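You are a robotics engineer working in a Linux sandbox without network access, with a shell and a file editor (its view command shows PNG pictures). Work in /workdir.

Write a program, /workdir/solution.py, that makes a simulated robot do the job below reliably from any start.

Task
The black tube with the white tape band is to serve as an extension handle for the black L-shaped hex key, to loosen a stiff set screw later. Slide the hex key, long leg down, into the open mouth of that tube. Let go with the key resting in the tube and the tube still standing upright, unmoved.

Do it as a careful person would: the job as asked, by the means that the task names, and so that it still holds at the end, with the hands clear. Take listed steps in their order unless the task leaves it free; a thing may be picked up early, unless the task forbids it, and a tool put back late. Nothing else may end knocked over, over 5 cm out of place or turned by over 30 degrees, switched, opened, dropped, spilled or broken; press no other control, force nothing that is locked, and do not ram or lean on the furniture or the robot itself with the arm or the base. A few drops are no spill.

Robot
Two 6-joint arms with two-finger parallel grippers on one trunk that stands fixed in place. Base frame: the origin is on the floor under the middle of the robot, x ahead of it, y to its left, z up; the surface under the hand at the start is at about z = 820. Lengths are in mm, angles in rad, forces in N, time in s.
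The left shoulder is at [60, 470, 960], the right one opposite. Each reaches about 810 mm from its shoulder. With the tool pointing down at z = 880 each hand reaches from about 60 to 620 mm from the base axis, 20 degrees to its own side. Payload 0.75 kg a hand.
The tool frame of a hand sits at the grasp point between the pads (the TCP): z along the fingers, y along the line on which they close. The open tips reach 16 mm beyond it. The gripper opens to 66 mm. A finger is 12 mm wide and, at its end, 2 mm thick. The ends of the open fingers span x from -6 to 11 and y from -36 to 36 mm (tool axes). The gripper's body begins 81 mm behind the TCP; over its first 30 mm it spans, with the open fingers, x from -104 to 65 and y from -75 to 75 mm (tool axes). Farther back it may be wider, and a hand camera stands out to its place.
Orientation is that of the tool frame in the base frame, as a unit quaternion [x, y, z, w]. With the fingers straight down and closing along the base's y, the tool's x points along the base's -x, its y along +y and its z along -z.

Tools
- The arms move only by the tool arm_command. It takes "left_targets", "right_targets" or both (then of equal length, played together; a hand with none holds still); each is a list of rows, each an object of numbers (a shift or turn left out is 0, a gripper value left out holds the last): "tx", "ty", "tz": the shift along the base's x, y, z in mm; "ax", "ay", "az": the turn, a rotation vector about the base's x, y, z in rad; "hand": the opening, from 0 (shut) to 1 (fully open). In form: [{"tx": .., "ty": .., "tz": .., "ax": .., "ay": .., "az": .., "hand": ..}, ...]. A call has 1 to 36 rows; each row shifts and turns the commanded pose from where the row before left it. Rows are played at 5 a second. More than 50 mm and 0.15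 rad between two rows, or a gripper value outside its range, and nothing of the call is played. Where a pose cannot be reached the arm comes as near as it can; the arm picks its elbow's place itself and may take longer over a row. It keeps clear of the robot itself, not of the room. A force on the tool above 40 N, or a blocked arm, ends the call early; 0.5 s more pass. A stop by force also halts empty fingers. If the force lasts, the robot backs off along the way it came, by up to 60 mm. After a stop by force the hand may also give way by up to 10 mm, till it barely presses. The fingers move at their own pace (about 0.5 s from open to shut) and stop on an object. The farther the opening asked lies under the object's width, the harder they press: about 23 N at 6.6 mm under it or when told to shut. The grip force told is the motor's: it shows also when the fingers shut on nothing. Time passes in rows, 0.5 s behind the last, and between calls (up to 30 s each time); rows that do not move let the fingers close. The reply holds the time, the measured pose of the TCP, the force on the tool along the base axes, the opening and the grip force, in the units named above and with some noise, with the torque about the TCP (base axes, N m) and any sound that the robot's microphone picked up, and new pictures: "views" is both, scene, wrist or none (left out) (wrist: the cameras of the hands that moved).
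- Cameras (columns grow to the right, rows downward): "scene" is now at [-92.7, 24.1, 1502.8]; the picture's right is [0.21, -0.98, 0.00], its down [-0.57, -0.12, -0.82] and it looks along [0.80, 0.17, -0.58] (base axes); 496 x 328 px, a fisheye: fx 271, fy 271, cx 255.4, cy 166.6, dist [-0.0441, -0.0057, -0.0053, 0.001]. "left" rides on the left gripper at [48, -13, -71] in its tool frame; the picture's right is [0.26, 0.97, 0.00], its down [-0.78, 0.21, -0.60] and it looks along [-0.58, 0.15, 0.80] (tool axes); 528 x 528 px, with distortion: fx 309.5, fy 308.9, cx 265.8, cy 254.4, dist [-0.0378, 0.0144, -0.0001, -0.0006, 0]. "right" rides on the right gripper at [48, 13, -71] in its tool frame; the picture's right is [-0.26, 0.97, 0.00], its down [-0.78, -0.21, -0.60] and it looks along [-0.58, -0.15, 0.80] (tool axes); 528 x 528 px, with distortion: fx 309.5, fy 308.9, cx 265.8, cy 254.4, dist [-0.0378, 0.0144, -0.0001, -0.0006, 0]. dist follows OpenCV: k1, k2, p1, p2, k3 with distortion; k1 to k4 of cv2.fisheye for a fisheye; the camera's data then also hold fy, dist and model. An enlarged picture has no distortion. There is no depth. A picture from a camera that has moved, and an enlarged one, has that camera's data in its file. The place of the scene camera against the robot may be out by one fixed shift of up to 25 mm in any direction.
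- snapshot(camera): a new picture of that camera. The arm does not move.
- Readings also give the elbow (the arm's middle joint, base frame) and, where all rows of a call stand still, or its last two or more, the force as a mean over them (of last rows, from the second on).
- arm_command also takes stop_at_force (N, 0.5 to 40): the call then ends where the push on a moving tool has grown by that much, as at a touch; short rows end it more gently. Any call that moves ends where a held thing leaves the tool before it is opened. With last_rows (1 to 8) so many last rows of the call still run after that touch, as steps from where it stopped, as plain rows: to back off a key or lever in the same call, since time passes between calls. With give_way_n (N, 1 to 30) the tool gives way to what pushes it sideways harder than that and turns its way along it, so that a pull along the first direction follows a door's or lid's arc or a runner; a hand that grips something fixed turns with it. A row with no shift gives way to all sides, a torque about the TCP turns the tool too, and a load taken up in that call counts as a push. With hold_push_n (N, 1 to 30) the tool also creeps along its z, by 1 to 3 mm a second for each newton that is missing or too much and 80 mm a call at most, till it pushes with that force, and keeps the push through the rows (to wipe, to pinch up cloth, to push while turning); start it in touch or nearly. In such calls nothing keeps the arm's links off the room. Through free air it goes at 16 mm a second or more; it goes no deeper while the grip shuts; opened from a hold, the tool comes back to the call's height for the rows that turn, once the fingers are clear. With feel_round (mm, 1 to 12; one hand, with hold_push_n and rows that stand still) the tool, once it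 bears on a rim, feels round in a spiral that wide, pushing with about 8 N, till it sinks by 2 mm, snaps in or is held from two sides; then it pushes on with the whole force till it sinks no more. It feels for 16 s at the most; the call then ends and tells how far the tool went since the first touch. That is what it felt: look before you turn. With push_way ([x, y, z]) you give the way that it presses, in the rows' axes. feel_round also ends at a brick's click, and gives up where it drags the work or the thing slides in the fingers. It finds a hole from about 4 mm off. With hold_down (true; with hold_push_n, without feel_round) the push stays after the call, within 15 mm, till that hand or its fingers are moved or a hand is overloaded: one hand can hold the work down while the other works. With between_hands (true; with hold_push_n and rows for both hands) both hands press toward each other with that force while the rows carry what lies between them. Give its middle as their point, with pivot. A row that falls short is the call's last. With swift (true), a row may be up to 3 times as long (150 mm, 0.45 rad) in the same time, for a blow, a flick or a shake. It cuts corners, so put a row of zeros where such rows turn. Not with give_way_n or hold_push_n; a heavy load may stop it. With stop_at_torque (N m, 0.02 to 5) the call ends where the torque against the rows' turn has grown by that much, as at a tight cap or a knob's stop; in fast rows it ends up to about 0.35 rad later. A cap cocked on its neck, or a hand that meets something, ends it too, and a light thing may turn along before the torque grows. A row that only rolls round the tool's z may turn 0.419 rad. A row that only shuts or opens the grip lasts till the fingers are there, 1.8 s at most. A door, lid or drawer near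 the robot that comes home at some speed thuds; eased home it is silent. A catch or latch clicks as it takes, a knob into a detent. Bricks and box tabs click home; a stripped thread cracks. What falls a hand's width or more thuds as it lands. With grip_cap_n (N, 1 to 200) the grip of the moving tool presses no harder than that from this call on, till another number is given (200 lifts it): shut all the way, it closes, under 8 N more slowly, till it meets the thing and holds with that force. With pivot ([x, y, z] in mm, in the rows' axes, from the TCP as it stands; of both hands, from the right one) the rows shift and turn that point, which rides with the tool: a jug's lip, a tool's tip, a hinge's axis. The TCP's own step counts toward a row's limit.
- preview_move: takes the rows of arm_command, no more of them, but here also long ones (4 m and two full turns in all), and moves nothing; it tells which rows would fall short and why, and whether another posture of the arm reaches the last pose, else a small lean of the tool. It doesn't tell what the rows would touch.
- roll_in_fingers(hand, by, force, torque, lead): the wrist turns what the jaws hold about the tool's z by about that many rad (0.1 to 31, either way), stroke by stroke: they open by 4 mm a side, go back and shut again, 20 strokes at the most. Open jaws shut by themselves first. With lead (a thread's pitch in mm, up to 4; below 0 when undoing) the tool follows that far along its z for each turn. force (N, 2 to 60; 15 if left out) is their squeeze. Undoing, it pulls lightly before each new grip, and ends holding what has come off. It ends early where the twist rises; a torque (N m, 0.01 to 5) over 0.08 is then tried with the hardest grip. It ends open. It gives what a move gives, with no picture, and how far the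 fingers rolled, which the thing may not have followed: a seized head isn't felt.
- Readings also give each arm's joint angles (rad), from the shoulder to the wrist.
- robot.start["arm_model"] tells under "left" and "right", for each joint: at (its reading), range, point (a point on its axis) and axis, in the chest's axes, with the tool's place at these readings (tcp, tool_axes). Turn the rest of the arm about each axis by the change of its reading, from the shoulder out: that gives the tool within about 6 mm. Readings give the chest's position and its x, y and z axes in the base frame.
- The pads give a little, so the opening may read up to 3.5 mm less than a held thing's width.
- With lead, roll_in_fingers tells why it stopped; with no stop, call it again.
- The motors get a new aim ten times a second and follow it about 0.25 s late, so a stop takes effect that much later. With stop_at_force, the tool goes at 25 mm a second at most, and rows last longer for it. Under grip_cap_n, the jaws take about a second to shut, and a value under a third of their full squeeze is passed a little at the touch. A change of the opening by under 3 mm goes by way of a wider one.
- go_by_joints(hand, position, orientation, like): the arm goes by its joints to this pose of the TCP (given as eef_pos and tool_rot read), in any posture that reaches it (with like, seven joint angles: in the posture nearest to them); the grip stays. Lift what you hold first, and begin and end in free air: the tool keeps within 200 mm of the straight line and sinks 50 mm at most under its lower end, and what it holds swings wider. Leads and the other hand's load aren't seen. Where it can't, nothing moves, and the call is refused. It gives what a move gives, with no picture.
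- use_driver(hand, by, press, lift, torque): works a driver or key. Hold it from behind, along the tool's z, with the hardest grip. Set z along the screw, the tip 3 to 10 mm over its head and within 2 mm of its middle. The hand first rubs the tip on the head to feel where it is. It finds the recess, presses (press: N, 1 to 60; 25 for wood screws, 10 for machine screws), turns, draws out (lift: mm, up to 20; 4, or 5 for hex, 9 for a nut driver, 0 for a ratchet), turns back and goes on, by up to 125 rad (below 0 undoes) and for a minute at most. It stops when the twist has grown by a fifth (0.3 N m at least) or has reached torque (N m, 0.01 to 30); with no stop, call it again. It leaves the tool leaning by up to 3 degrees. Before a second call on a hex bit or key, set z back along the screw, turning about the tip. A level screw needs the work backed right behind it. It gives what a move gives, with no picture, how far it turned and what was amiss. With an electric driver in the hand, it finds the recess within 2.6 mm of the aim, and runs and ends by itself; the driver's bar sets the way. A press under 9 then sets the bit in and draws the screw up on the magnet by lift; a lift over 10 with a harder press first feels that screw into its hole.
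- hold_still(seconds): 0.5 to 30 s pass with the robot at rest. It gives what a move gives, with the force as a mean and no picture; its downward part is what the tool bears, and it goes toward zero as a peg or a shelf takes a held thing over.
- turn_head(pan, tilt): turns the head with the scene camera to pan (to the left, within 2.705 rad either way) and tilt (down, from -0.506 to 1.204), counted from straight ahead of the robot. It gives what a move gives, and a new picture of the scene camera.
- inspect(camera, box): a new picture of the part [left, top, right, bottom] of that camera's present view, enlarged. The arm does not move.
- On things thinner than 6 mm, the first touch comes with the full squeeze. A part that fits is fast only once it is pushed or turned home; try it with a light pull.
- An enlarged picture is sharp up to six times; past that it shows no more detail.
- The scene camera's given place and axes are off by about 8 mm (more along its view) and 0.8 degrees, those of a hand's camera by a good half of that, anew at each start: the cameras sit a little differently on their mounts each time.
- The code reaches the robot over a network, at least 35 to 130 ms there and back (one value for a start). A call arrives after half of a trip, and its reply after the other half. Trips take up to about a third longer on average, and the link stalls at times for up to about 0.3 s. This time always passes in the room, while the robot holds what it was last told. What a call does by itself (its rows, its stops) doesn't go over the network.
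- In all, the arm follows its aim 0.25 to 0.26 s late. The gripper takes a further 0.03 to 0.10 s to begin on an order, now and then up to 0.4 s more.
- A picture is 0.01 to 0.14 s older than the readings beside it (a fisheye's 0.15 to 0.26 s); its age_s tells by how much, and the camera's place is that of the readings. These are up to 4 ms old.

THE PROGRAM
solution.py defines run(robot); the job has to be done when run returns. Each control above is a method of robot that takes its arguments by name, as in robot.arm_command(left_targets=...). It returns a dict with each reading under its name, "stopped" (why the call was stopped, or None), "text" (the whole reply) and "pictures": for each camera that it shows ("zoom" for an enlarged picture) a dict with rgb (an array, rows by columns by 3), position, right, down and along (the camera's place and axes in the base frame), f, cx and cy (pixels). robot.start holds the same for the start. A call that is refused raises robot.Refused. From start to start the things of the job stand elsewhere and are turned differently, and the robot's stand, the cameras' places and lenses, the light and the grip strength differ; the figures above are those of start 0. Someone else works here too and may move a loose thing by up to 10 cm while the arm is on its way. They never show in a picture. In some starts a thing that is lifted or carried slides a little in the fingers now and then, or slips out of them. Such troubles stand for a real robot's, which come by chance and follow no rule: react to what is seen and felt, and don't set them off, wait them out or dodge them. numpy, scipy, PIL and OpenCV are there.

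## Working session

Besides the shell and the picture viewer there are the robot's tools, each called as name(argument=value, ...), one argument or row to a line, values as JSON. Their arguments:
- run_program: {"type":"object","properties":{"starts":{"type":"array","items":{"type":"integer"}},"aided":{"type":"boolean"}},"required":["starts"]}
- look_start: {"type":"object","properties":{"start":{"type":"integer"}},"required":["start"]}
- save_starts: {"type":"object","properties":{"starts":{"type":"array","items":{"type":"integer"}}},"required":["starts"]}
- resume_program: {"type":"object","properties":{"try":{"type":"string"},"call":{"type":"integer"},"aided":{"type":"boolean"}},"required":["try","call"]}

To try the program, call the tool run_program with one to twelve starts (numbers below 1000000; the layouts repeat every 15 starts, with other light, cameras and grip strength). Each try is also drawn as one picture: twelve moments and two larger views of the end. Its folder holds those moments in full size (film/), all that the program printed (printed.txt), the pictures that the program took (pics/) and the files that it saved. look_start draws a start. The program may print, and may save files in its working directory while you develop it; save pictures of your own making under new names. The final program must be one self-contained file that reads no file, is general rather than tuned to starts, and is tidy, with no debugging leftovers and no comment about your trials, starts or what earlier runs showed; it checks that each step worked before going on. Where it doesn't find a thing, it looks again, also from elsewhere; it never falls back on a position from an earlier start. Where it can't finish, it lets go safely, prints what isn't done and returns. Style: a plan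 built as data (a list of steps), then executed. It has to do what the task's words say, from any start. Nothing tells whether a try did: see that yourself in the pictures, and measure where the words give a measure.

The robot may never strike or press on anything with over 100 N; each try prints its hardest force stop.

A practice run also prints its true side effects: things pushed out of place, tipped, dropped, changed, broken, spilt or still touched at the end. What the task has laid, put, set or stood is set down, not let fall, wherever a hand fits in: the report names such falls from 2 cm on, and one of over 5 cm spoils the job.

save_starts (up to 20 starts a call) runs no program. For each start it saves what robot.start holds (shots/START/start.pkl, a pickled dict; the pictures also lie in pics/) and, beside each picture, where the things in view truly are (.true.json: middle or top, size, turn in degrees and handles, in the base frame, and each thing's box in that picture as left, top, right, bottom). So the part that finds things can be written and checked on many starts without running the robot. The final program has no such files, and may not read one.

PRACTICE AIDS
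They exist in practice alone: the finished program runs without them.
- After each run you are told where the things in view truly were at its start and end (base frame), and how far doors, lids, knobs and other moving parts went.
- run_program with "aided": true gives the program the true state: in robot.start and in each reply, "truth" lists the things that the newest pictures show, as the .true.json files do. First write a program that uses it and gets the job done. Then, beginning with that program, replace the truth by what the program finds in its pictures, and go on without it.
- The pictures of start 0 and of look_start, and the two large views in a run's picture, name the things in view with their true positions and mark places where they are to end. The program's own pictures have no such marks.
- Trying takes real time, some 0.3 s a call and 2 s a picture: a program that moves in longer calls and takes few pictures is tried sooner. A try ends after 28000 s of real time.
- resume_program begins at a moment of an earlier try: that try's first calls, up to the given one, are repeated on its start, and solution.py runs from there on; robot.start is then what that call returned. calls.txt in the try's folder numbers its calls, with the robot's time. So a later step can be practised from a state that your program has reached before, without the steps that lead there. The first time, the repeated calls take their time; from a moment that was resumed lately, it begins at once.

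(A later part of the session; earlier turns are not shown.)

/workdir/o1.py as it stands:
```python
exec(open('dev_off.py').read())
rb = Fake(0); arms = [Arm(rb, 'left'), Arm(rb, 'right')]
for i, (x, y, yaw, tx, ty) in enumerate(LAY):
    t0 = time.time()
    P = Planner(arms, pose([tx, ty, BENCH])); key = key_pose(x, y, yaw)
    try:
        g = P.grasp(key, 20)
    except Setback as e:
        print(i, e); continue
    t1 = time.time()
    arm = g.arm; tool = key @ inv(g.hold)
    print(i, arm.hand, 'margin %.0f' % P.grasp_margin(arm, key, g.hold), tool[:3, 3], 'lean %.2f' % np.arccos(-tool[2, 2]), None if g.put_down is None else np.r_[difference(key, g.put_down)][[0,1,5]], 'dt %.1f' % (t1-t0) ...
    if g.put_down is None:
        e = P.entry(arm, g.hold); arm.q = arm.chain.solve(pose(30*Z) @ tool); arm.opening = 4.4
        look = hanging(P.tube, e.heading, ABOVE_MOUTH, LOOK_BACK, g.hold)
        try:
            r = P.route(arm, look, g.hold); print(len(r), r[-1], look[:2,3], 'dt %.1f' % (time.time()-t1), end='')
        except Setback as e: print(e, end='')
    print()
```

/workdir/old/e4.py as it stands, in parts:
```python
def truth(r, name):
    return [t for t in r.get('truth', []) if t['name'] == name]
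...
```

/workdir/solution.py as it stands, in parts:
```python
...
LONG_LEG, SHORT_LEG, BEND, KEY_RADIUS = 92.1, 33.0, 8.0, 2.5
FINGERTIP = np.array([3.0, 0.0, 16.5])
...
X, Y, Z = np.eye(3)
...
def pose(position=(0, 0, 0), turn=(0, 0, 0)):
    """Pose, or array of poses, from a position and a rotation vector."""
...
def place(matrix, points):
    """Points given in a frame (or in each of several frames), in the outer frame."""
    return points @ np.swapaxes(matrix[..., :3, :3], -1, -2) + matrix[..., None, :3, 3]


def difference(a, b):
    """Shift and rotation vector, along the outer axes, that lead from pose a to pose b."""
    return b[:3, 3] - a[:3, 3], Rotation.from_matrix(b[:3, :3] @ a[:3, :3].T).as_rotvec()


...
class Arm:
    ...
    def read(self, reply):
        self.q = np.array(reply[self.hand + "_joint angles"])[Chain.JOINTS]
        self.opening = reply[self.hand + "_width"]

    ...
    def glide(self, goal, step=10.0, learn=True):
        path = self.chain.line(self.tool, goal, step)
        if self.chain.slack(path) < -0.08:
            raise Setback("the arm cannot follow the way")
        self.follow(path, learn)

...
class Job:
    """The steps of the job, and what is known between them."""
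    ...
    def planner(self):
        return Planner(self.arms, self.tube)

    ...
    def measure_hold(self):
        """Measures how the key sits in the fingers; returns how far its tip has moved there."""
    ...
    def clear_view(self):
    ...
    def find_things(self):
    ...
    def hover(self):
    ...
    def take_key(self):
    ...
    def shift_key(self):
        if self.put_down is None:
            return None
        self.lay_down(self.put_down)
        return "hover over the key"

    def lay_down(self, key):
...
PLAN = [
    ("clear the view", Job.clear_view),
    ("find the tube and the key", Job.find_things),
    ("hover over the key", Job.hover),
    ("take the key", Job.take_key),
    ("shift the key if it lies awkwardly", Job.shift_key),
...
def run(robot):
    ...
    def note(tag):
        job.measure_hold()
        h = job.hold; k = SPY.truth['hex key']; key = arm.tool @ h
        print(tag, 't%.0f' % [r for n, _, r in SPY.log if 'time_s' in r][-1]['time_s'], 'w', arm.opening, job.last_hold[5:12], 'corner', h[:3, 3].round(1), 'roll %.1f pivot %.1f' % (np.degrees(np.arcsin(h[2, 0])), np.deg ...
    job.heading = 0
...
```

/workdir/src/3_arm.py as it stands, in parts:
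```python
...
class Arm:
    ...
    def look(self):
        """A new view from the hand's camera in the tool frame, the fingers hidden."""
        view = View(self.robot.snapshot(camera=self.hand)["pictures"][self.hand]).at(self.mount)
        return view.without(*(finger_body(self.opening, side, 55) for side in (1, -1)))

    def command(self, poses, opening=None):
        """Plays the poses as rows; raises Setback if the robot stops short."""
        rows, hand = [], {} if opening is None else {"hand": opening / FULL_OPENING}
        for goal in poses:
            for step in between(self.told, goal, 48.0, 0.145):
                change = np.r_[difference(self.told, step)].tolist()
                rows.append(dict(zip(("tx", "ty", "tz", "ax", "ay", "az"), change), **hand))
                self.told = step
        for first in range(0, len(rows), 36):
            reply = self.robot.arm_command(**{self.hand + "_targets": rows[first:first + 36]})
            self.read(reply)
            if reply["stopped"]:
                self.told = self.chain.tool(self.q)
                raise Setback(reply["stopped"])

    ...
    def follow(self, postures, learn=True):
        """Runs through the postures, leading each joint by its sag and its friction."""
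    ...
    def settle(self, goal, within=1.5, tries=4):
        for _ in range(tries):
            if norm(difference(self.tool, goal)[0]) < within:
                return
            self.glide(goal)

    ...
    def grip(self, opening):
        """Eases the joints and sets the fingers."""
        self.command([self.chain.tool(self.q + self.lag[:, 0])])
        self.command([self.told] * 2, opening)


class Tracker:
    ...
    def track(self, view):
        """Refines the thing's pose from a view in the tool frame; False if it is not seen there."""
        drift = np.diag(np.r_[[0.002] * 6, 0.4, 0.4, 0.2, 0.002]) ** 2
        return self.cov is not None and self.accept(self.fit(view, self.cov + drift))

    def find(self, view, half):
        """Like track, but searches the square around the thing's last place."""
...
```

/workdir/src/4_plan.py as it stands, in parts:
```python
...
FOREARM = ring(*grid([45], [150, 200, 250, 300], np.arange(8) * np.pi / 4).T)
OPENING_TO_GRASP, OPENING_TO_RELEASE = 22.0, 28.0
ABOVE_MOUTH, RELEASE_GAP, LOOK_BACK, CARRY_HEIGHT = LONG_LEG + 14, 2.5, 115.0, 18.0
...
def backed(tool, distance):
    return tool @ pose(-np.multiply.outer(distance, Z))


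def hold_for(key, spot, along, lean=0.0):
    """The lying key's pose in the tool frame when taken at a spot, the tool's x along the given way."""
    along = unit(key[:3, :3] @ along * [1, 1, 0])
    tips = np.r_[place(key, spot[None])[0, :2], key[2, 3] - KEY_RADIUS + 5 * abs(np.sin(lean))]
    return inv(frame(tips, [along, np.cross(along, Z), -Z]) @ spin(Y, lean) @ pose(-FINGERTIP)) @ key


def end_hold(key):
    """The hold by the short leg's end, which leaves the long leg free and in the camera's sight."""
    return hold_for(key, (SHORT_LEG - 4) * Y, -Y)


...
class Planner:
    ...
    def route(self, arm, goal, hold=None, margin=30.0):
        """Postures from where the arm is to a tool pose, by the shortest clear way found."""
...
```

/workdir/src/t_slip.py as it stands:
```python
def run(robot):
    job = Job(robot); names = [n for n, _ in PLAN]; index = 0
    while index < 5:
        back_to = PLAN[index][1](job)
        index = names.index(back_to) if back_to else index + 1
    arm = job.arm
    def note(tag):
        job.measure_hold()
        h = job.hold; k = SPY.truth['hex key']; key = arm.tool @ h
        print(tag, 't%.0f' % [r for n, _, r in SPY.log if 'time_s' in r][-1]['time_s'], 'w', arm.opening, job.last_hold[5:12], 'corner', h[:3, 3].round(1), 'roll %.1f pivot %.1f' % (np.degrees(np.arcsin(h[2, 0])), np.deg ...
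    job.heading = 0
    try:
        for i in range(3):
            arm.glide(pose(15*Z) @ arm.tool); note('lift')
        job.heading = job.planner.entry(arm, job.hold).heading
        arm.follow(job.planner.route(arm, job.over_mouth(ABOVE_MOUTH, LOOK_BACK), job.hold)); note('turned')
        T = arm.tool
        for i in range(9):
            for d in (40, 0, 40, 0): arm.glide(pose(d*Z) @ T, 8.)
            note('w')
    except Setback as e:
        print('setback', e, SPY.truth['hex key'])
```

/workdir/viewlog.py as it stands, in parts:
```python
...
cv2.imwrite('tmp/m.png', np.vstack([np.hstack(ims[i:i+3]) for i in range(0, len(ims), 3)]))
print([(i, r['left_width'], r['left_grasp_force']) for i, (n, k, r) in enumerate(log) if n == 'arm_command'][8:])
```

run_program(
  starts=[1,10,6,8],
  aided=true,
)

```text
start 1: the program ran to its end; ended at 112 s after 78 calls; force stops 0; side effects: hex key is still touched; hex key does not stay where it was left; picture: runs/011_start1/film.png
truly, at the start (base frame, mm): hex key middle [396.0, 77.0, 822.0], turned 14.0 degrees; short tube top [285.0, -98.0, 831.0], turned -88.0 degrees; white-taped tube middle [285.0, -98.0, 896.0], turned -88.0 degrees
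truly, at the end (base frame, mm): hex key middle [346.0, -18.0, 1039.0], turned 58.0 degrees; short tube top [285.0, -98.0, 831.0], turned -88.0 degrees; white-taped tube middle [285.0, -98.0, 896.0], turned -88.0 degrees; gauge plunger middle [550.0, -550.0, 1096.0], slid to -0.0 (shut 0.0, open 45.0); red cap middle [561.0, -692.0, 987.0], turned -90.0 degrees; check scale middle [335.0, -780.0, 829.0], turned -90.0 degrees; capped black tube middle [561.0, -692.0, 908.0], turned -90.0 degrees
truly, parts that move: reset button slides from 0 (shut) to 4 (open) mm: -0 at the start, -0 to -0 on the way, -0 at the end; cycle button slides from 0 (shut) to 4 (open) mm: -0 at the start, -0 to -0 on the way, -0 at the end; fill button slides from 0 (shut) to 4 (open) mm: -0 at the start, -0 to -0 on the way, -0 at the end; emergency stop button slides from 0 (shut) to 8 (open) mm: 0 at the start, 0 to 0 on the way, 0 at the end; head up button slides from 0 (shut) to 4 (open) mm: -0 at the start, -0 to -0 on the way, -0 at the end; gauge plunger slides from 0 (shut) to 45 (open) mm: -0 at the start, -0 to -0 on the way, -0 at the end
9 found key [388.49  78.71 822.5 ] tube [283.05 -93.98] true [396.0, 77.0, 822.0] [285.0, -98.0, 896.0]
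13 hover left direct head hand [397.  71.] tube [ 292. -103.] true [396.0, 77.0]
21 take err [ 1.11 -0.62  7.55] off [ 0.2  0.   0.  -1.5  1.4 -0.1]
22 touch [ 0.96 -0.94 -0.45]
lift t33 w 4.3 1.00/77 corner [31.4  0.3 14.9] roll 2.2 pivot -1.0 tilt 3 0
lift t34 w 4.3 1.00/78 corner [31.3  0.3 15.2] roll 2.4 pivot -1.3 tilt 3 0
lift t36 w 4.3 0.99/77 corner [31.3  0.3 15.4] roll 2.3 pivot -1.3 tilt 3 0
turned t42 w 4.3 0.89/71 corner [31.  0. 16.] roll 6.8 pivot -1.8 tilt 94 91
w t50 w 4.3 0.86/74 corner [31.1 -0.  15.2] roll 10.7 pivot 0.4 tilt 97 94
w t58 w 4.2 0.85/73 corner [31.2  0.  15. ] roll 11.6 pivot 1.1 tilt 98 95
w t65 w 4.2 0.92/79 corner [31.6 -0.  12.7] roll 12.7 pivot 6.6 tilt 99 99
w t73 w 4.2 0.92/79 corner [31.7  0.1 12.5] roll 13.3 pivot 7.8 tilt 100 100
w t80 w 4.1 0.94/81 corner [31.7  0.2 12.4] roll 14.0 pivot 8.7 tilt 101 100
w t88 w 3.6 0.60/47 corner [20.5  1.8 21.7] roll 66.0 pivot -21.2 tilt 165 115
w t96 w 3.6 0.68/49 corner [17.5  1.6 22. ] roll 64.5 pivot -22.6 tilt 165 115
w t104 w 4.2 0.56/41 corner [16.1  2.1 21.8] roll 64.4 pivot -22.8 tilt 165 117
w t112 w 3.8 0.65/45 corner [14.3  2.1 21.9] roll 63.7 pivot -23.6 tilt 165 117

start 10: the program crashed; ended at 26 s after 19 calls; force stops 0; side effects: none; picture: runs/011_start10/film.png
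truly, at the start (base frame, mm): hex key middle [404.0, 237.0, 822.0], turned 43.0 degrees; short tube top [436.0, -158.0, 831.0], turned 151.0 degrees; white-taped tube middle [436.0, -158.0, 896.0], turned 151.0 degrees
truly, at the end (base frame, mm): hex key middle [455.0, 159.0, 822.0], turned 53.0 degrees; short tube top [436.0, -158.0, 831.0], turned 151.0 degrees; gauge plunger middle [550.0, -500.0, 1096.0], slid to -0.0 (shut 0.0, open 45.0); red cap middle [311.0, 629.0, 830.0], turned -90.0 degrees; red cap middle [561.0, -642.0, 987.0], turned -90.0 degrees; red cap middle [358.0, 655.0, 830.0], turned -90.0 degrees; check scale middle [335.0, -730.0, 829.0], turned -90.0 degrees; white-taped tube middle [436.0, -158.0, 896.0], turned 151.0 degrees; capped black tube middle [561.0, -642.0, 908.0], turned -90.0 degrees; red cap middle [561.0, -704.0, 987.0], turned -20.0 degrees; cap tray middle [335.0, 675.0, 829.0], turned -90.0 degrees; red cap middle [311.0, 675.0, 830.0], turned -90.0 degrees; red cap middle [358.0, 701.0, 830.0], turned -90.0 degrees; capped black tube middle [561.0, -704.0, 908.0], turned -20.0 degrees
truly, parts that move: gauge plunger slides from 0 (shut) to 45 (open) mm: -0 at the start, -0 to -0 on the way, -0 at the end; emergency stop button slides from 0 (shut) to 8 (open) mm: 0 at the start, 0 to 0 on the way, 0 at the end
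9 found key [405.82 242.01 822.5 ] tube [ 434.81 -154.56] true [404.0, 237.0, 822.0] [436.0, -158.0, 896.0]
13 hover left direct head hand [404. 235.] tube [ 432. -161.] true [404.0, 237.0]
Traceback (most recent call last):
  File "solution.py", line 1047, in run
    _run(SPY)
    ~~~~^^^^^
  File "solution.py", line 1005, in run
    back_to = PLAN[index][1](job)
  File "solution.py", line 901, in take_key
    raise Setback("the key is not under the hand")
<run_path>.Setback: the key is not under the hand

start 6: the program ran to its end; ended at 137 s after 86 calls; force stops 0; side effects: hex key is still touched; hex key does not stay where it was left; picture: runs/011_start6/film.png
truly, at the start (base frame, mm): hex key middle [294.0, 21.0, 822.0], turned 57.0 degrees; short tube top [465.0, -178.0, 831.0], turned 142.0 degrees; white-taped tube middle [465.0, -178.0, 896.0], turned 142.0 degrees; gauge plunger middle [550.0, -500.0, 1096.0], slid to -0.0 (shut 0.0, open 45.0)
truly, at the end (base frame, mm): hex key middle [461.0, -87.0, 1039.0], turned 106.0 degrees; short tube top [465.0, -178.0, 831.0], turned 142.0 degrees; white-taped tube middle [465.0, -178.0, 896.0], turned 142.0 degrees; gauge plunger middle [550.0, -500.0, 1096.0], slid to -0.0 (shut 0.0, open 45.0); red cap middle [561.0, -642.0, 987.0], turned -90.0 degrees; check scale middle [335.0, -730.0, 829.0], turned -90.0 degrees; capped black tube middle [561.0, -642.0, 908.0], turned -90.0 degrees; red cap middle [561.0, -704.0, 987.0], turned -20.0 degrees; capped black tube middle [561.0, -704.0, 908.0], turned -20.0 degrees; red cap middle [561.0, -766.0, 987.0], turned 50.0 degrees
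truly, parts that move: gauge plunger slides from 0 (shut) to 45 (open) mm: -0 at the start, -0 to -0 on the way, -0 at the end; emergency stop button slides from 0 (shut) to 8 (open) mm: 0 at the start, 0 to 0 on the way, 0 at the end
9 found key [298.92   2.44 822.5 ] tube [ 474.78 -204.05] true [294.0, 21.0, 822.0] [465.0, -178.0, 896.0]
13 hover right direct head hand [294.  26.] tube [ 469. -179.] true [294.0, 21.0]
19 hover left direct head hand [294.  19.] tube [ 470. -187.] true [294.0, 21.0]
28 take err [ 0.19 -0.28  7.69] off [-0.2 -0.2  0.3  1.4 -0.4  0.5]
29 touch [ 1.15  0.92 -0.7 ]
lift t52 w 4.5 1.00/68 corner [30.3 -0.3 13.9] roll 1.8 pivot 0.2 tilt 2 3
lift t53 w 4.5 1.00/68 corner [30.3 -0.3 14. ] roll 1.8 pivot 0.2 tilt 2 3
lift t54 w 4.5 1.00/68 corner [30.3 -0.3 13.9] roll 1.7 pivot 0.2 tilt 2 3
turned t66 w 4.5 0.99/71 corner [30.1 -0.3 15.1] roll 5.1 pivot -1.8 tilt 93 94
w t74 w 4.4 1.00/76 corner [30.  -0.3 15.4] roll 9.0 pivot -2.2 tilt 97 98
w t82 w 4.4 1.00/77 corner [30.  -0.3 15.5] roll 9.8 pivot -2.3 tilt 98 98
w t90 w 4.4 1.00/77 corner [30.1 -0.3 15.4] roll 10.3 pivot -2.1 tilt 99 98
w t97 w 4.0 0.74/62 corner [29.8  0.1 15.4] roll 37.7 pivot -2.6 tilt 125 117
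w t106 w 4.1 0.78/66 corner [30.8  0.2 15.4] roll 36.5 pivot -2.7 tilt 125 118
w t114 w 4.1 0.82/70 corner [30.9  0.2 15.2] roll 36.2 pivot -2.6 tilt 125 118
w t122 w 4.1 0.82/70 corner [30.9  0.2 15.1] roll 36.3 pivot -2.7 tilt 125 118
w t129 w 4.1 0.84/71 corner [31.   0.2 15. ] roll 36.2 pivot -2.6 tilt 125 118
w t137 w 4.1 0.88/75 corner [31.1  0.2 14.8] roll 36.3 pivot -2.6 tilt 124 118

start 8: the program crashed; ended at 21 s after 17 calls; force stops 0; side effects: none; picture: runs/011_start8/film.png
truly, at the start (base frame, mm): hex key middle [514.0, 182.0, 822.0], turned 173.0 degrees; short tube top [322.0, -21.0, 831.0], turned 92.0 degrees; white-taped tube middle [322.0, -21.0, 896.0], turned 92.0 degrees
truly, at the end (base frame, mm): hex key middle [514.0, 182.0, 822.0], turned 173.0 degrees; short tube top [322.0, -21.0, 831.0], turned 92.0 degrees; white-taped tube middle [322.0, -21.0, 896.0], turned 92.0 degrees; gauge plunger middle [550.0, -500.0, 1096.0], slid to -0.0 (shut 0.0, open 45.0); red cap middle [561.0, -642.0, 987.0], turned -90.0 degrees; check scale middle [335.0, -730.0, 829.0], turned -90.0 degrees; capped black tube middle [561.0, -642.0, 908.0], turned -90.0 degrees; red cap middle [561.0, -704.0, 987.0], turned -20.0 degrees; white cover middle [890.0, 122.0, 866.0], turned -90.0 degrees; capped black tube middle [561.0, -704.0, 908.0], turned -20.0 degrees
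truly, parts that move: reset button slides from 0 (shut) to 4 (open) mm: -0 at the start, -0 to -0 on the way, -0 at the end; cycle button slides from 0 (shut) to 4 (open) mm: -0 at the start, -0 to -0 on the way, -0 at the end; fill button slides from 0 (shut) to 4 (open) mm: -0 at the start, -0 to -0 on the way, -0 at the end; emergency stop button slides from 0 (shut) to 8 (open) mm: 0 at the start, 0 to 0 on the way, 0 at the end; gauge plunger slides from 0 (shut) to 45 (open) mm: -0 at the start, -0 to -0 on the way, -0 at the end
9 found key [533.76 187.95 822.5 ] tube [338.17 -22.3 ] true [514.0, 182.0, 822.0] [322.0, -21.0, 896.0]
13 hover left direct head hand [513. 186.] tube [317. -22.] true [514.0, 182.0]
Traceback (most recent call last):
  File "solution.py", line 1047, in run
    _run(SPY)
    ~~~~^^^^^
  File "solution.py", line 1005, in run
    back_to = PLAN[index][1](job)
  File "solution.py", line 906, in take_key
    raise Setback("the key has been moved")
<run_path>.Setback: the key has been moved
```

```bash
cd /workdir && python - <<'EOF'
def sub(p, a, b, n=1):
    s=open(p).read(); assert s.count(a)>=1, a; open(p,'w').write(s.replace(a,b))
sub('src/t_slip.py', "        back_to = PLAN[index][1](job)\n", "        try: back_to = PLAN[index][1](job)\n        except Setback as e:\n            print(e); job.n = getattr(job, 'n', 0)+1; assert job.n < 4; back_to = names[0]\n")
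sub('src/t_slip.py', "for i in range(3):\n            arm.glide(pose(15*Z)", "for i in range(1):\n            arm.glide(pose(45*Z)")
sub('src/t_slip.py', "for i in range(9):", "for i in range(7):")
EOF
cat src/[1-5]_*.py src/t_slip.py src/dev.py > solution.py
cat > summ.sh <<'EOF'
#!/bin/sh
for d in /workdir/runs/$1_*; do echo "== $d"; grep -E "$2" $d/printed.txt | cut -c1-${3:-170}; done
EOF
chmod +x summ.sh
cat >> src/dev.py <<'EOF'
import builtins, io
_out = io.StringIO()
def print(*a, **k):
    builtins.print(*a, **k, file=_out)
_run2 = run
def run(robot):
    try:
        _run2(robot)
    except Exception:
        _out.write(traceback.format_exc()); builtins.print(traceback.format_exc()[-500:])
    open('out.txt', 'w').write(_out.getvalue())
EOF
sed -i 's/printed.txt/out.txt/' summ.sh; cat src/[1-5]_*.py src/t_slip.py src/dev.py > solution.py
```

```text
(no output)
```

run_program(
  starts=[2,3,4,11],
  aided=true,
)

```text
start 2: the program ran to its end; ended at 96 s after 64 calls; force stops 0; side effects: hex key is still touched; picture: runs/012_start2/film.png
truly, at the start (base frame, mm): hex key middle [343.0, 117.0, 822.0], turned 126.0 degrees; short tube top [376.0, -3.0, 831.0], turned -70.0 degrees; white-taped tube middle [376.0, -3.0, 896.0], turned -70.0 degrees
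truly, at the end (base frame, mm): hex key middle [383.0, 102.0, 1032.0], turned -110.0 degrees; short tube top [376.0, -3.0, 831.0], turned -70.0 degrees; white-taped tube middle [376.0, -3.0, 896.0], turned -70.0 degrees; gauge plunger middle [600.0, -500.0, 1096.0], slid to -0.0 (shut 0.0, open 45.0); check scale middle [385.0, -730.0, 829.0], turned -90.0 degrees; red cap middle [611.0, -642.0, 987.0], turned -90.0 degrees; check scale tare button middle [299.0, -785.0, 839.0], slid to -0.0 (shut 0.0, open 2.0); capped black tube middle [611.0, -642.0, 908.0], turned -90.0 degrees; red cap middle [611.0, -704.0, 987.0], turned -20.0 degrees
truly, parts that move: reset button slides from 0 (shut) to 4 (open) mm: -0 at the start, -0 to -0 on the way, -0 at the end; cycle button slides from 0 (shut) to 4 (open) mm: -0 at the start, -0 to -0 on the way, -0 at the end; gauge plunger slides from 0 (shut) to 45 (open) mm: -0 at the start, -0 to -0 on the way, -0 at the end; check scale tare button slides from 0 (shut) to 2 (open) mm: -0 at the start, -0 to -0 on the way, -0 at the end

start 3: the program ran to its end; ended at 90 s after 64 calls; force stops 0; side effects: hex key is still touched; hex key does not stay where it was left; picture: runs/012_start3/film.png
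truly, at the start (base frame, mm): hex key middle [370.0, 273.0, 822.0], turned -16.0 degrees; short tube top [409.0, -141.0, 831.0], turned -174.0 degrees; white-taped tube middle [409.0, -141.0, 896.0], turned -174.0 degrees
truly, at the end (base frame, mm): hex key middle [394.0, -29.0, 1030.0], turned -29.0 degrees; short tube top [409.0, -141.0, 831.0], turned -174.0 degrees; white-taped tube middle [409.0, -141.0, 896.0], turned -174.0 degrees; gauge plunger middle [550.0, -450.0, 1096.0], slid to -0.0 (shut 0.0, open 45.0); red cap middle [561.0, -592.0, 987.0], turned -90.0 degrees; check scale middle [335.0, -680.0, 829.0], turned -90.0 degrees; check scale tare button middle [249.0, -735.0, 839.0], slid to -0.0 (shut 0.0, open 2.0); red cap middle [561.0, -654.0, 987.0], turned -20.0 degrees; capped black tube middle [561.0, -592.0, 908.0], turned -90.0 degrees; capped black tube middle [561.0, -654.0, 908.0], turned -20.0 degrees; red cap middle [561.0, -716.0, 987.0], turned 50.0 degrees; green tube rack middle [530.0, -685.0, 850.0], turned -90.0 degrees; capped black tube middle [561.0, -716.0, 908.0], turned 50.0 degrees
truly, parts that move: gauge plunger slides from 0 (shut) to 45 (open) mm: -0 at the start, -0 to -0 on the way, -0 at the end; emergency stop button slides from 0 (shut) to 8 (open) mm: 0 at the start, 0 to 0 on the way, 0 at the end; outfeed guard slides from 0 (shut) to 380 (open) mm: 0 at the start, 0 to 0 on the way, 0 at the end; reset button slides from 0 (shut) to 4 (open) mm: -0 at the start, -0 to -0 on the way, -0 at the end; check scale tare button slides from 0 (shut) to 2 (open) mm: -0 at the start, -0 to -0 on the way, -0 at the end

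start 4: the program ran to its end; ended at 102 s after 66 calls; force stops 0; side effects: hex key is still touched; hex key does not stay where it was left; picture: runs/012_start4/film.png
truly, at the start (base frame, mm): hex key middle [381.0, 233.0, 822.0], turned -31.0 degrees; short tube top [539.0, -46.0, 831.0], turned -84.0 degrees; white-taped tube middle [539.0, -46.0, 896.0], turned -84.0 degrees; red cap middle [361.0, 629.0, 830.0], turned -90.0 degrees
truly, at the end (base frame, mm): hex key middle [429.0, 3.0, 1027.0], turned -22.0 degrees; short tube top [539.0, -46.0, 831.0], turned -84.0 degrees; white-taped tube middle [539.0, -46.0, 896.0], turned -84.0 degrees; gauge plunger middle [600.0, -500.0, 1096.0], slid to -0.0 (shut 0.0, open 45.0); check scale middle [385.0, -730.0, 829.0], turned -90.0 degrees; red cap middle [611.0, -642.0, 987.0], turned -90.0 degrees; check scale tare button middle [299.0, -785.0, 839.0], slid to -0.0 (shut 0.0, open 2.0); capped black tube middle [611.0, -642.0, 908.0], turned -90.0 degrees; red cap middle [611.0, -704.0, 987.0], turned -20.0 degrees
truly, parts that move: gauge plunger slides from 0 (shut) to 45 (open) mm: -0 at the start, -0 to -0 on the way, -0 at the end; reset button slides from 0 (shut) to 4 (open) mm: -0 at the start, -0 to -0 on the way, -0 at the end; check scale tare button slides from 0 (shut) to 2 (open) mm: -0 at the start, -0 to -0 on the way, -0 at the end

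start 11: the program ran to its end; ended at 97 s after 64 calls; force stops 0; side effects: hex key is still touched; picture: runs/012_start11/film.png
truly, at the start (base frame, mm): hex key middle [318.0, 104.0, 822.0], turned 74.0 degrees; short tube top [506.0, -20.0, 831.0], turned 172.0 degrees; white-taped tube middle [506.0, -20.0, 896.0], turned 172.0 degrees
truly, at the end (base frame, mm): hex key middle [393.0, 28.0, 1033.0], turned -14.0 degrees; short tube top [506.0, -20.0, 831.0], turned 172.0 degrees; white-taped tube middle [506.0, -20.0, 896.0], turned 172.0 degrees; gauge plunger middle [550.0, -450.0, 1096.0], slid to -0.0 (shut 0.0, open 45.0); red cap middle [561.0, -592.0, 987.0], turned -90.0 degrees; check scale middle [335.0, -680.0, 829.0], turned -90.0 degrees; check scale tare button middle [249.0, -735.0, 839.0], slid to -0.0 (shut 0.0, open 2.0); red cap middle [561.0, -654.0, 987.0], turned -20.0 degrees; capped black tube middle [561.0, -592.0, 908.0], turned -90.0 degrees; capped black tube middle [561.0, -654.0, 908.0], turned -20.0 degrees; red cap middle [561.0, -716.0, 987.0], turned 50.0 degrees; green tube rack middle [530.0, -685.0, 850.0], turned -90.0 degrees; capped black tube middle [561.0, -716.0, 908.0], turned 50.0 degrees
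truly, parts that move: reset button slides from 0 (shut) to 4 (open) mm: -0 at the start, -0 to -0 on the way, -0 at the end; cycle button slides from 0 (shut) to 4 (open) mm: -0 at the start, -0 to -0 on the way, -0 at the end; gauge plunger slides from 0 (shut) to 45 (open) mm: -0 at the start, -0 to -0 on the way, -0 at the end; check scale tare button slides from 0 (shut) to 2 (open) mm: -0 at the start, -0 to -0 on the way, -0 at the end
```

```bash
cd /workdir && ./summ.sh 012 "^(lift|turned|w |setback|the |no |a )" 110
```

```text
== /workdir/runs/012_start11
lift t36 w 4.5 1.00/64 corner [31.9 -0.  14.3] roll 0.7 pivot -0.3 tilt 1 0
turned t41 w 4.5 0.79/52 corner [31.9 -0.  14.5] roll 2.1 pivot -0.6 tilt 91 89
w t49 w 4.5 0.82/54 corner [31.9 -0.  14.5] roll 2.5 pivot -0.6 tilt 91 88
w t57 w 4.5 0.85/56 corner [31.8 -0.  14.6] roll 2.6 pivot -0.8 tilt 91 89
w t65 w 4.5 0.83/55 corner [31.8 -0.  14.6] roll 2.8 pivot -0.8 tilt 91 89
w t73 w 4.5 0.80/53 corner [31.8 -0.  14.6] roll 2.6 pivot -0.9 tilt 91 88
w t80 w 4.5 0.82/54 corner [31.8 -0.  14.5] roll 2.7 pivot -0.8 tilt 91 88
w t88 w 4.5 0.85/56 corner [31.8 -0.  14.6] roll 2.6 pivot -0.9 tilt 91 89
w t96 w 4.5 0.88/58 corner [31.8 -0.  14.5] roll 2.9 pivot -0.7 tilt 92 89
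== /workdir/runs/012_start2
lift t33 w 4.7 1.00/70 corner [31.6 -0.1 14.3] roll 0.5 pivot -0.4 tilt 1 1
turned t40 w 4.7 0.58/41 corner [31.5 -0.2 14.6] roll 0.8 pivot -0.9 tilt 90 89
w t48 w 4.7 0.58/41 corner [31.5 -0.1 14.6] roll 0.8 pivot -0.9 tilt 90 89
w t56 w 4.7 0.54/38 corner [31.5 -0.1 14.4] roll 1.1 pivot -0.6 tilt 90 89
w t64 w 4.7 0.59/42 corner [31.5 -0.1 14.6] roll 1.0 pivot -1.0 tilt 90 89
w t72 w 4.7 0.58/41 corner [31.5 -0.1 14.5] roll 0.9 pivot -0.9 tilt 90 89
w t80 w 4.7 0.56/40 corner [31.5 -0.1 14.7] roll 0.9 pivot -1.3 tilt 90 89
w t88 w 4.7 0.55/39 corner [31.5 -0.1 14.6] roll 0.7 pivot -1.1 tilt 90 89
w t96 w 4.7 0.58/41 corner [31.5 -0.1 14.6] roll 0.8 pivot -1.1 tilt 90 89
== /workdir/runs/012_start3
lift t30 w 4.4 1.00/72 corner [31.3 -0.1 14. ] roll 0.6 pivot 0.1 tilt 0 0
turned t36 w 4.4 0.67/56 corner [29.  -0.  18.2] roll 50.4 pivot -9.4 tilt 140 89
w t44 w 4.4 0.74/62 corner [29.   0.  17.9] roll 47.6 pivot -9.0 tilt 137 89
w t52 w 4.4 0.71/60 corner [29.1  0.1 17.7] roll 46.3 pivot -8.8 tilt 135 89
w t59 w 4.4 0.73/61 corner [29.1  0.  17.6] roll 47.7 pivot -9.0 tilt 137 89
w t67 w 4.4 0.70/59 corner [29.1  0.1 17.4] roll 46.2 pivot -8.7 tilt 136 89
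w t75 w 4.4 0.71/60 corner [29.2 -0.  17.7] roll 48.1 pivot -9.3 tilt 138 89
w t83 w 4.4 0.70/59 corner [29.2  0.  17.5] roll 46.3 pivot -8.9 tilt 136 89
w t90 w 4.4 0.70/59 corner [29.2  0.1 17.4] roll 44.6 pivot -8.6 tilt 134 89
== /workdir/runs/012_start4
lift t30 w 4.3 1.00/74 corner [31.2  0.2 15.2] roll 2.0 pivot -1.5 tilt 3 1
turned t47 w 4.3 0.59/45 corner [31.1  0.2 15.6] roll 3.4 pivot -1.9 tilt 91 88
w t55 w 4.3 0.63/48 corner [31.1  0.2 15.7] roll 3.5 pivot -2.1 tilt 91 88
w t63 w 4.3 0.59/46 corner [31.   0.2 15.7] roll 3.9 pivot -1.9 tilt 92 88
w t71 w 4.3 0.58/44 corner [31.1  0.2 15.4] roll 4.0 pivot -1.4 tilt 92 88
w t79 w 4.3 0.63/49 corner [31.   0.2 15.5] roll 4.3 pivot -1.5 tilt 92 88
w t87 w 4.3 0.64/50 corner [31.   0.2 15.6] roll 4.7 pivot -1.4 tilt 92 88
w t95 w 4.3 0.60/47 corner [31.   0.2 15.5] roll 4.7 pivot -1.2 tilt 92 88
w t102 w 4.3 0.62/48 corner [31.   0.2 15.5] roll 4.8 pivot -1.2 tilt 92 88
```

```bash
cd /workdir && python - <<'EOF'
def sub(p, a, b, n=1):
    s=open(p).read(); assert s.count(a)>=1, a; open(p,'w').write(s.replace(a,b))
sub('src/4_plan.py', '''    """The hold by the short leg's end, which leaves the long leg free and in the camera's sight."""
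    return hold_for(key, (SHORT_LEG - 4) * Y, -Y)
''', '''    """The hold by the short leg's end, with the hand rolled so that the pads lie on two of its flats."""
    upright = hold_for(key, (SHORT_LEG - 4) * Y, -Y)
    depth = (KEY_RADIUS - 3.6 * np.sin(FLATS)) / np.cos(FLATS)
    return pose(FINGERTIP - depth * Z, FLATS * upright[1, 0] * X) @ pose(KEY_RADIUS * Z - FINGERTIP) @ upright
''')
sub('src/4_plan.py', "OPENING_TO_GRASP, OPENING_TO_RELEASE = 22.0, 28.0", "FLATS = np.pi / 6\nOPENING_TO_GRASP, OPENING_TO_RELEASE = 18.0, 28.0")
sub('src/3_arm.py', "    def command(self, poses, opening=None):", "    def command(self, poses, opening=None, **options):")
sub('src/3_arm.py', "rows[first:first + 36]})", "rows[first:first + 36]}, **options)")
EOF
python o1.py 2>/dev/null | cut -c1-150
cat > src/t_flat.py <<'EOF'
def run(robot):
    global FLATS
    job = Job(robot); names = [n for n, _ in PLAN]
    job.clear_view(); job.find_things()
    def note(tag):
        job.measure_hold(); arm = job.arm
        h = job.hold; k = SPY.truth['hex key']; key = arm.tool @ h
        print(tag, 't%.0f' % [r for n, _, r in SPY.log if 'time_s' in r][-1]['time_s'], 'w', arm.opening, job.last_hold[5:12], 'grip', place(h, 29*Y[None])[0].round(1), 'roll %.1f pivot %.1f' % (np.degrees(np.arcsin(h[2, 0])), np.degrees(np.arctan2(h[2, 1], -h[0, 1]))), 'tilt %.0f' % np.degrees(np.arccos(-key[2, 2])), k['tilt'])
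    job.heading = 0
    for deg in (30, 22, 15):
        FLATS = np.radians(deg)
        try:
            while True:
                job.hover(); arm = job.arm
                if job.put_down is None: break
                job.take_key(); job.shift_key()
            arm.follow(job.planner.route(arm, backed(job.key @ inv(job.hold), 60), margin=15))
            arm.grip(OPENING_TO_GRASP)
            for height in (30, 10, 0):
                view = arm.look()
                assert job.tracker.track(view) or job.tracker.find(view, 100)
                job.key = job.tracker.thing
                if height: arm.settle(pose(height*Z) @ job.key @ inv(job.hold), 1.5 if height < 20 else 4.0)
            T = job.key @ inv(job.hold)
            def where(tag): print('   ', tag, difference(T, arm.tool)[0].round(1), arm.opening, SPY.log[-1][2][arm.hand+'_force'], SPY.log[-1][2][arm.hand+'_grasp_force'])
            arm.glide(pose(-1*Z) @ T, 4., learn=False); where('down')
            for w in (13, 9):
                arm.command([arm.told]*2, w); arm.glide(pose(-2.5*Z) @ T, 4., learn=False); where('w')
            arm.command([arm.told]*4, 0, grip_cap_n=2); where('light')
            arm.glide(pose(-3*Z) @ T, 4., learn=False); where('press')
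            arm.command([arm.told]*2, 0, grip_cap_n=200); where('full')
            arm.glide(pose(40*Z) @ arm.tool, 6.0); nominal = job.hold
            note('lift %d' % deg)
            robot.hold_still(seconds=5)
            note('wait')
            job.hold = nominal
            job.lay_down(job.key)
        except Setback as e:
            print('setback', e); arm.glide(backed(arm.tool, 50)); arm.grip(20)
EOF
cat src/[1-5]_*.py src/t_flat.py src/dev.py > solution.py
```

```text
0 left margin 74 [353.46  75.   836.5 ] lean 0.00 [ 9.92 43.    1.2 ] dt 0.3 
1 left margin 76 [414.79  66.12 836.5 ] lean 0.00 [-19.18  41.42   0.8 ] dt 0.3 
2 left margin 69 [315.25 151.97 836.5 ] lean nan [56.05 -8.73 -1.2 ] dt 0.3 
3 left margin 76 [380.83 254.19 836.5 ] lean 0.00 [-21.54  64.6    1.2 ] dt 0.4 
4 left margin 77 [386.59 212.02 836.5 ] lean 0.00 [-33.09  10.19  -1.2 ] dt 0.4 
5 left margin 35 [472.72 238.83 836.5 ] lean 0.00 [-85.99  67.68  -0.  ] dt 0.3 
6 left margin 76 [315.16  25.86 836.5 ] lean 0.00 [20.78 -6.28 -2.4 ] dt 0.6 
7 left margin 46 [346.84 129.09 836.5 ] lean nan [-33.21  31.78   1.2 ] dt 0.3 
8 left margin 49 [459.89 171.62 836.09] lean 0.52 None dt 0.1 17 [ 0.5   0.42  1.21  1.05  1.47 -0.02] [405.02  82.28] dt 0.1
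9 left margin 44 [505.71 138.09 836.5 ] lean 0.00 [-97.67 158.29   1.6 ] dt 0.5 
10 left margin 59 [425.71 236.6  836.5 ] lean 0.00 [-26.47  21.06   0.4 ] dt 0.3 
11 left margin 76 [336.81 114.83 836.5 ] lean 0.00 [43.1   7.13 -0.4 ] dt 0.3 
12 left margin 76 [487.26  98.27 836.5 ] lean 0.00 [-68.31  -9.22   2.4 ] dt 0.5 
13 left margin 33 [456.59 103.77 836.09] lean 0.52 None dt 0.1 24 [0.39 0.02 1.79 1.1  1.01 0.04] [412.06 164.65] dt 0.1
14 left margin 48 [250.88 235.68 836.5 ] lean 0.00 [57.14 67.96 -0.4 ] dt 0.3 
```

```bash
cd /workdir; ls; ls runs | tail -20; wc -l src/*; cat src/1_geometry.py
```

```text
arm.py
build.sh
dev_off.py
kin.py
lib0.py
mont.py
o1.py
o2.py
o3.py
old
pics
runs
shots
solution.py
src
start0
summ.sh
tmp
viewlog.py
vis.py
vis2.py
007_start0
007_start1
007_start10
007_start2
007_start3
007_start4
008_start1
008_start2
009_start1
009_start2
010_start1
010_start2
011_start1
011_start10
011_start6
011_start8
012_start11
012_start2
012_start3
012_start4
  152 src/1_geometry.py
  291 src/2_vision.py
  159 src/3_arm.py
  169 src/4_plan.py
  233 src/5_steps.py
   64 src/dev.py
   39 src/t_flat.py
   17 src/t_hyst.py
   25 src/t_move.py
   24 src/t_slip.py
 1173 total
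"""Slides the hex key, long leg down, into the upright tube with the white tape band.

The key is taken from above by the end of its short leg, turned until its long leg hangs
straight down, steered into the tube by the hand's camera and let go on the rim.
Lengths are in mm, angles in rad; a pose is a 4 x 4 matrix.
"""
import copy
from collections import namedtuple
from itertools import product

import cv2
import numpy as np
from numpy.linalg import inv, norm
from scipy.ndimage import gaussian_filter1d, map_coordinates
from scipy.spatial.transform import Rotation

BENCH = 820.0
TUBE_HEIGHT, TUBE_RADIUS, NECK_RADIUS, BORE_RADIUS = 152.0, 16.7, 14.1, 12.8
BAND = (91.0, 110.3)
LONG_LEG, SHORT_LEG, BEND, KEY_RADIUS = 92.1, 33.0, 8.0, 2.5
FINGERTIP = np.array([3.0, 0.0, 16.5])
FULL_OPENING = 66.0
X, Y, Z = np.eye(3)


class Setback(Exception):
    """A step found that it did not work."""


# ---------------------------------------------------------------- geometry

def unit(v):
    return v / np.maximum(norm(v, axis=-1, keepdims=True), 1e-9)


def wrap(angle):
    return (angle + np.pi) % (2 * np.pi) - np.pi


def pose(position=(0, 0, 0), turn=(0, 0, 0)):
    """Pose, or array of poses, from a position and a rotation vector."""
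    position, turn = np.broadcast_arrays(np.asarray(position, float), np.asarray(turn, float))
    matrix = np.zeros(turn.shape[:-1] + (4, 4))
    rotations = Rotation.from_rotvec(turn.reshape(-1, 3).copy()).as_matrix()
    matrix[..., :3, :3] = rotations.reshape(turn.shape + (3,))
    matrix[..., :3, 3] = position
    matrix[..., 3, 3] = 1
    return matrix


def spin(axis, angle):
    return pose(turn=np.multiply.outer(angle, axis))


def frame(position, axes):
    matrix = pose(position)
    matrix[:3, :3] = Rotation.from_matrix(np.transpose(axes)).as_matrix()
    return matrix


def place(matrix, points):
    """Points given in a frame (or in each of several frames), in the outer frame."""
    return points @ np.swapaxes(matrix[..., :3, :3], -1, -2) + matrix[..., None, :3, 3]


def difference(a, b):
    """Shift and rotation vector, along the outer axes, that lead from pose a to pose b."""
    return b[:3, 3] - a[:3, 3], Rotation.from_matrix(b[:3, :3] @ a[:3, :3].T).as_rotvec()


def between(a, b, step=10.0, turn_step=0.1):
    """Poses along the straight way from a (left out) to b."""
    shift, turn = difference(a, b)
    count = int(max(norm(shift) / step, norm(turn) / turn_step)) + 1
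    share = np.arange(1, count + 1)[:, None] / count
    return pose(a[:3, 3] + share * shift, share * turn) @ pose(-a[:3, 3]) @ a


def grid(*axes):
    return np.stack(np.meshgrid(*axes, indexing="ij"), -1).reshape(-1, len(axes))


class Chain:
    """Kinematics of one arm, elbow up and wrist bent one way."""

    JOINTS = [0, 1, 3, 4, 5, 6]
    WRIST_BEND = (0.22, 1.9)
    LEAST_ELBOW_BEND = 0.2

    def __init__(self, start, hand):
        model = start["arm_model"][hand]
        points, angles = np.array(model["point"]), model["at"]
        self.side = np.sign(model["axis"][0][2])
        self.shoulder = points[1] + np.round(start["chest position"])
        upper = spin(Z, -self.side * angles[0])[:3, :3] @ (points[3] - points[1])
        self.kink = np.arctan2(upper[0], upper[2]) - angles[1]
        self.links = norm(upper), norm(points[5] - points[3]), norm(model["tcp"] - points[5])
        self.limits = np.array(model["range"])[self.JOINTS].T
        self.limits[:, 4] = self.WRIST_BEND
        self.limits[0, 2] = self.kink + self.LEAST_ELBOW_BEND

    def frames(self, q):
        """Poses of forearm (at the elbow) and tool."""
        q = np.moveaxis(q, -1, 0)
        upper, fore, hand = (pose(length * Z) for length in self.links)
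        elbow = (pose(self.shoulder) @ spin(Z, self.side * q[0]) @ spin(Y, q[1] + self.kink)
                 @ upper @ spin(Y, q[2] - self.kink))
        wrist = spin(Z, self.side * q[3]) @ spin(Y, q[4]) @ spin(Z, self.side * q[5])
        return elbow, elbow @ fore @ wrist @ hand

    def tool(self, q):
        return self.frames(q)[1]

    def solve(self, tool):
        """Joint angles for one or several tool poses; NaN where the arm is too short."""
        upper, fore, hand = self.links
        wrist = tool[..., :3, 3] - hand * tool[..., :3, 2] - self.shoulder
        cosine = ((wrist ** 2).sum(-1) - upper ** 2 - fore ** 2) / (2 * upper * fore)
        bend = np.arccos(cosine.clip(-1, 1))
        heading = np.arctan2(wrist[..., 1], wrist[..., 0])
        pitch = (np.arctan2(norm(wrist[..., :2], axis=-1), wrist[..., 2])
                 - np.arctan2(fore * np.sin(bend), upper + fore * np.cos(bend)))
        rest = spin(Y, -pitch - bend) @ spin(Z, -heading) @ tool
        q = np.stack([self.side * heading, pitch - self.kink, bend + self.kink,
                      self.side * np.arctan2(rest[..., 1, 2], rest[..., 0, 2]),
                      np.arccos(rest[..., 2, 2].clip(-1, 1)),
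                      self.side * np.arctan2(rest[..., 2, 1], -rest[..., 2, 0])], -1)
        return np.where(cosine[..., None] < 1, q, np.nan)

    def line(self, start, goal, step=10.0):
        """Postures along the straight way between two tool poses, the start left out."""
        path = self.solve(np.concatenate([start[None], between(start, goal, step)]))
        return np.unwrap(path, axis=0)[1:]

    def sweep(self, start, goal, via=()):
        """Postures that turn the wrist joints evenly while the tool runs straight through the via points."""
        corners = np.vstack([self.tool(start)[:3, 3], *via, self.tool(goal)[:3, 3]])
        lengths = np.r_[0, np.cumsum(norm(np.diff(corners, axis=0), axis=1) + 1)]
        share = np.linspace(0, 1, int(max(lengths[-1] / 25, norm(goal - start) / 0.13)) + 3)
        points = np.transpose([np.interp(share * lengths[-1], lengths, axis) for axis in corners.T])
        path = start + share[:, None] * (goal - start)
        for _ in range(5):
            reached = self.tool(path[:, None] + 1e-4 * np.eye(4, 6, -1))[..., :3, 3]
            slopes = (reached[:, 1:] - reached[:, :1]) / 1e-4
            pull = slopes @ (points - reached[:, 0])[..., None]
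            path[:, :3] += np.linalg.solve(slopes @ slopes.swapaxes(1, 2) + 70 ** 2 * np.eye(3), pull)[..., 0]
        return path[1:]

    def slack(self, q):
        """Least distance of any joint from its limits, over all given postures."""
        return np.nan_to_num(np.minimum(q - self.limits[0], self.limits[1] - q), nan=-1).min()
```

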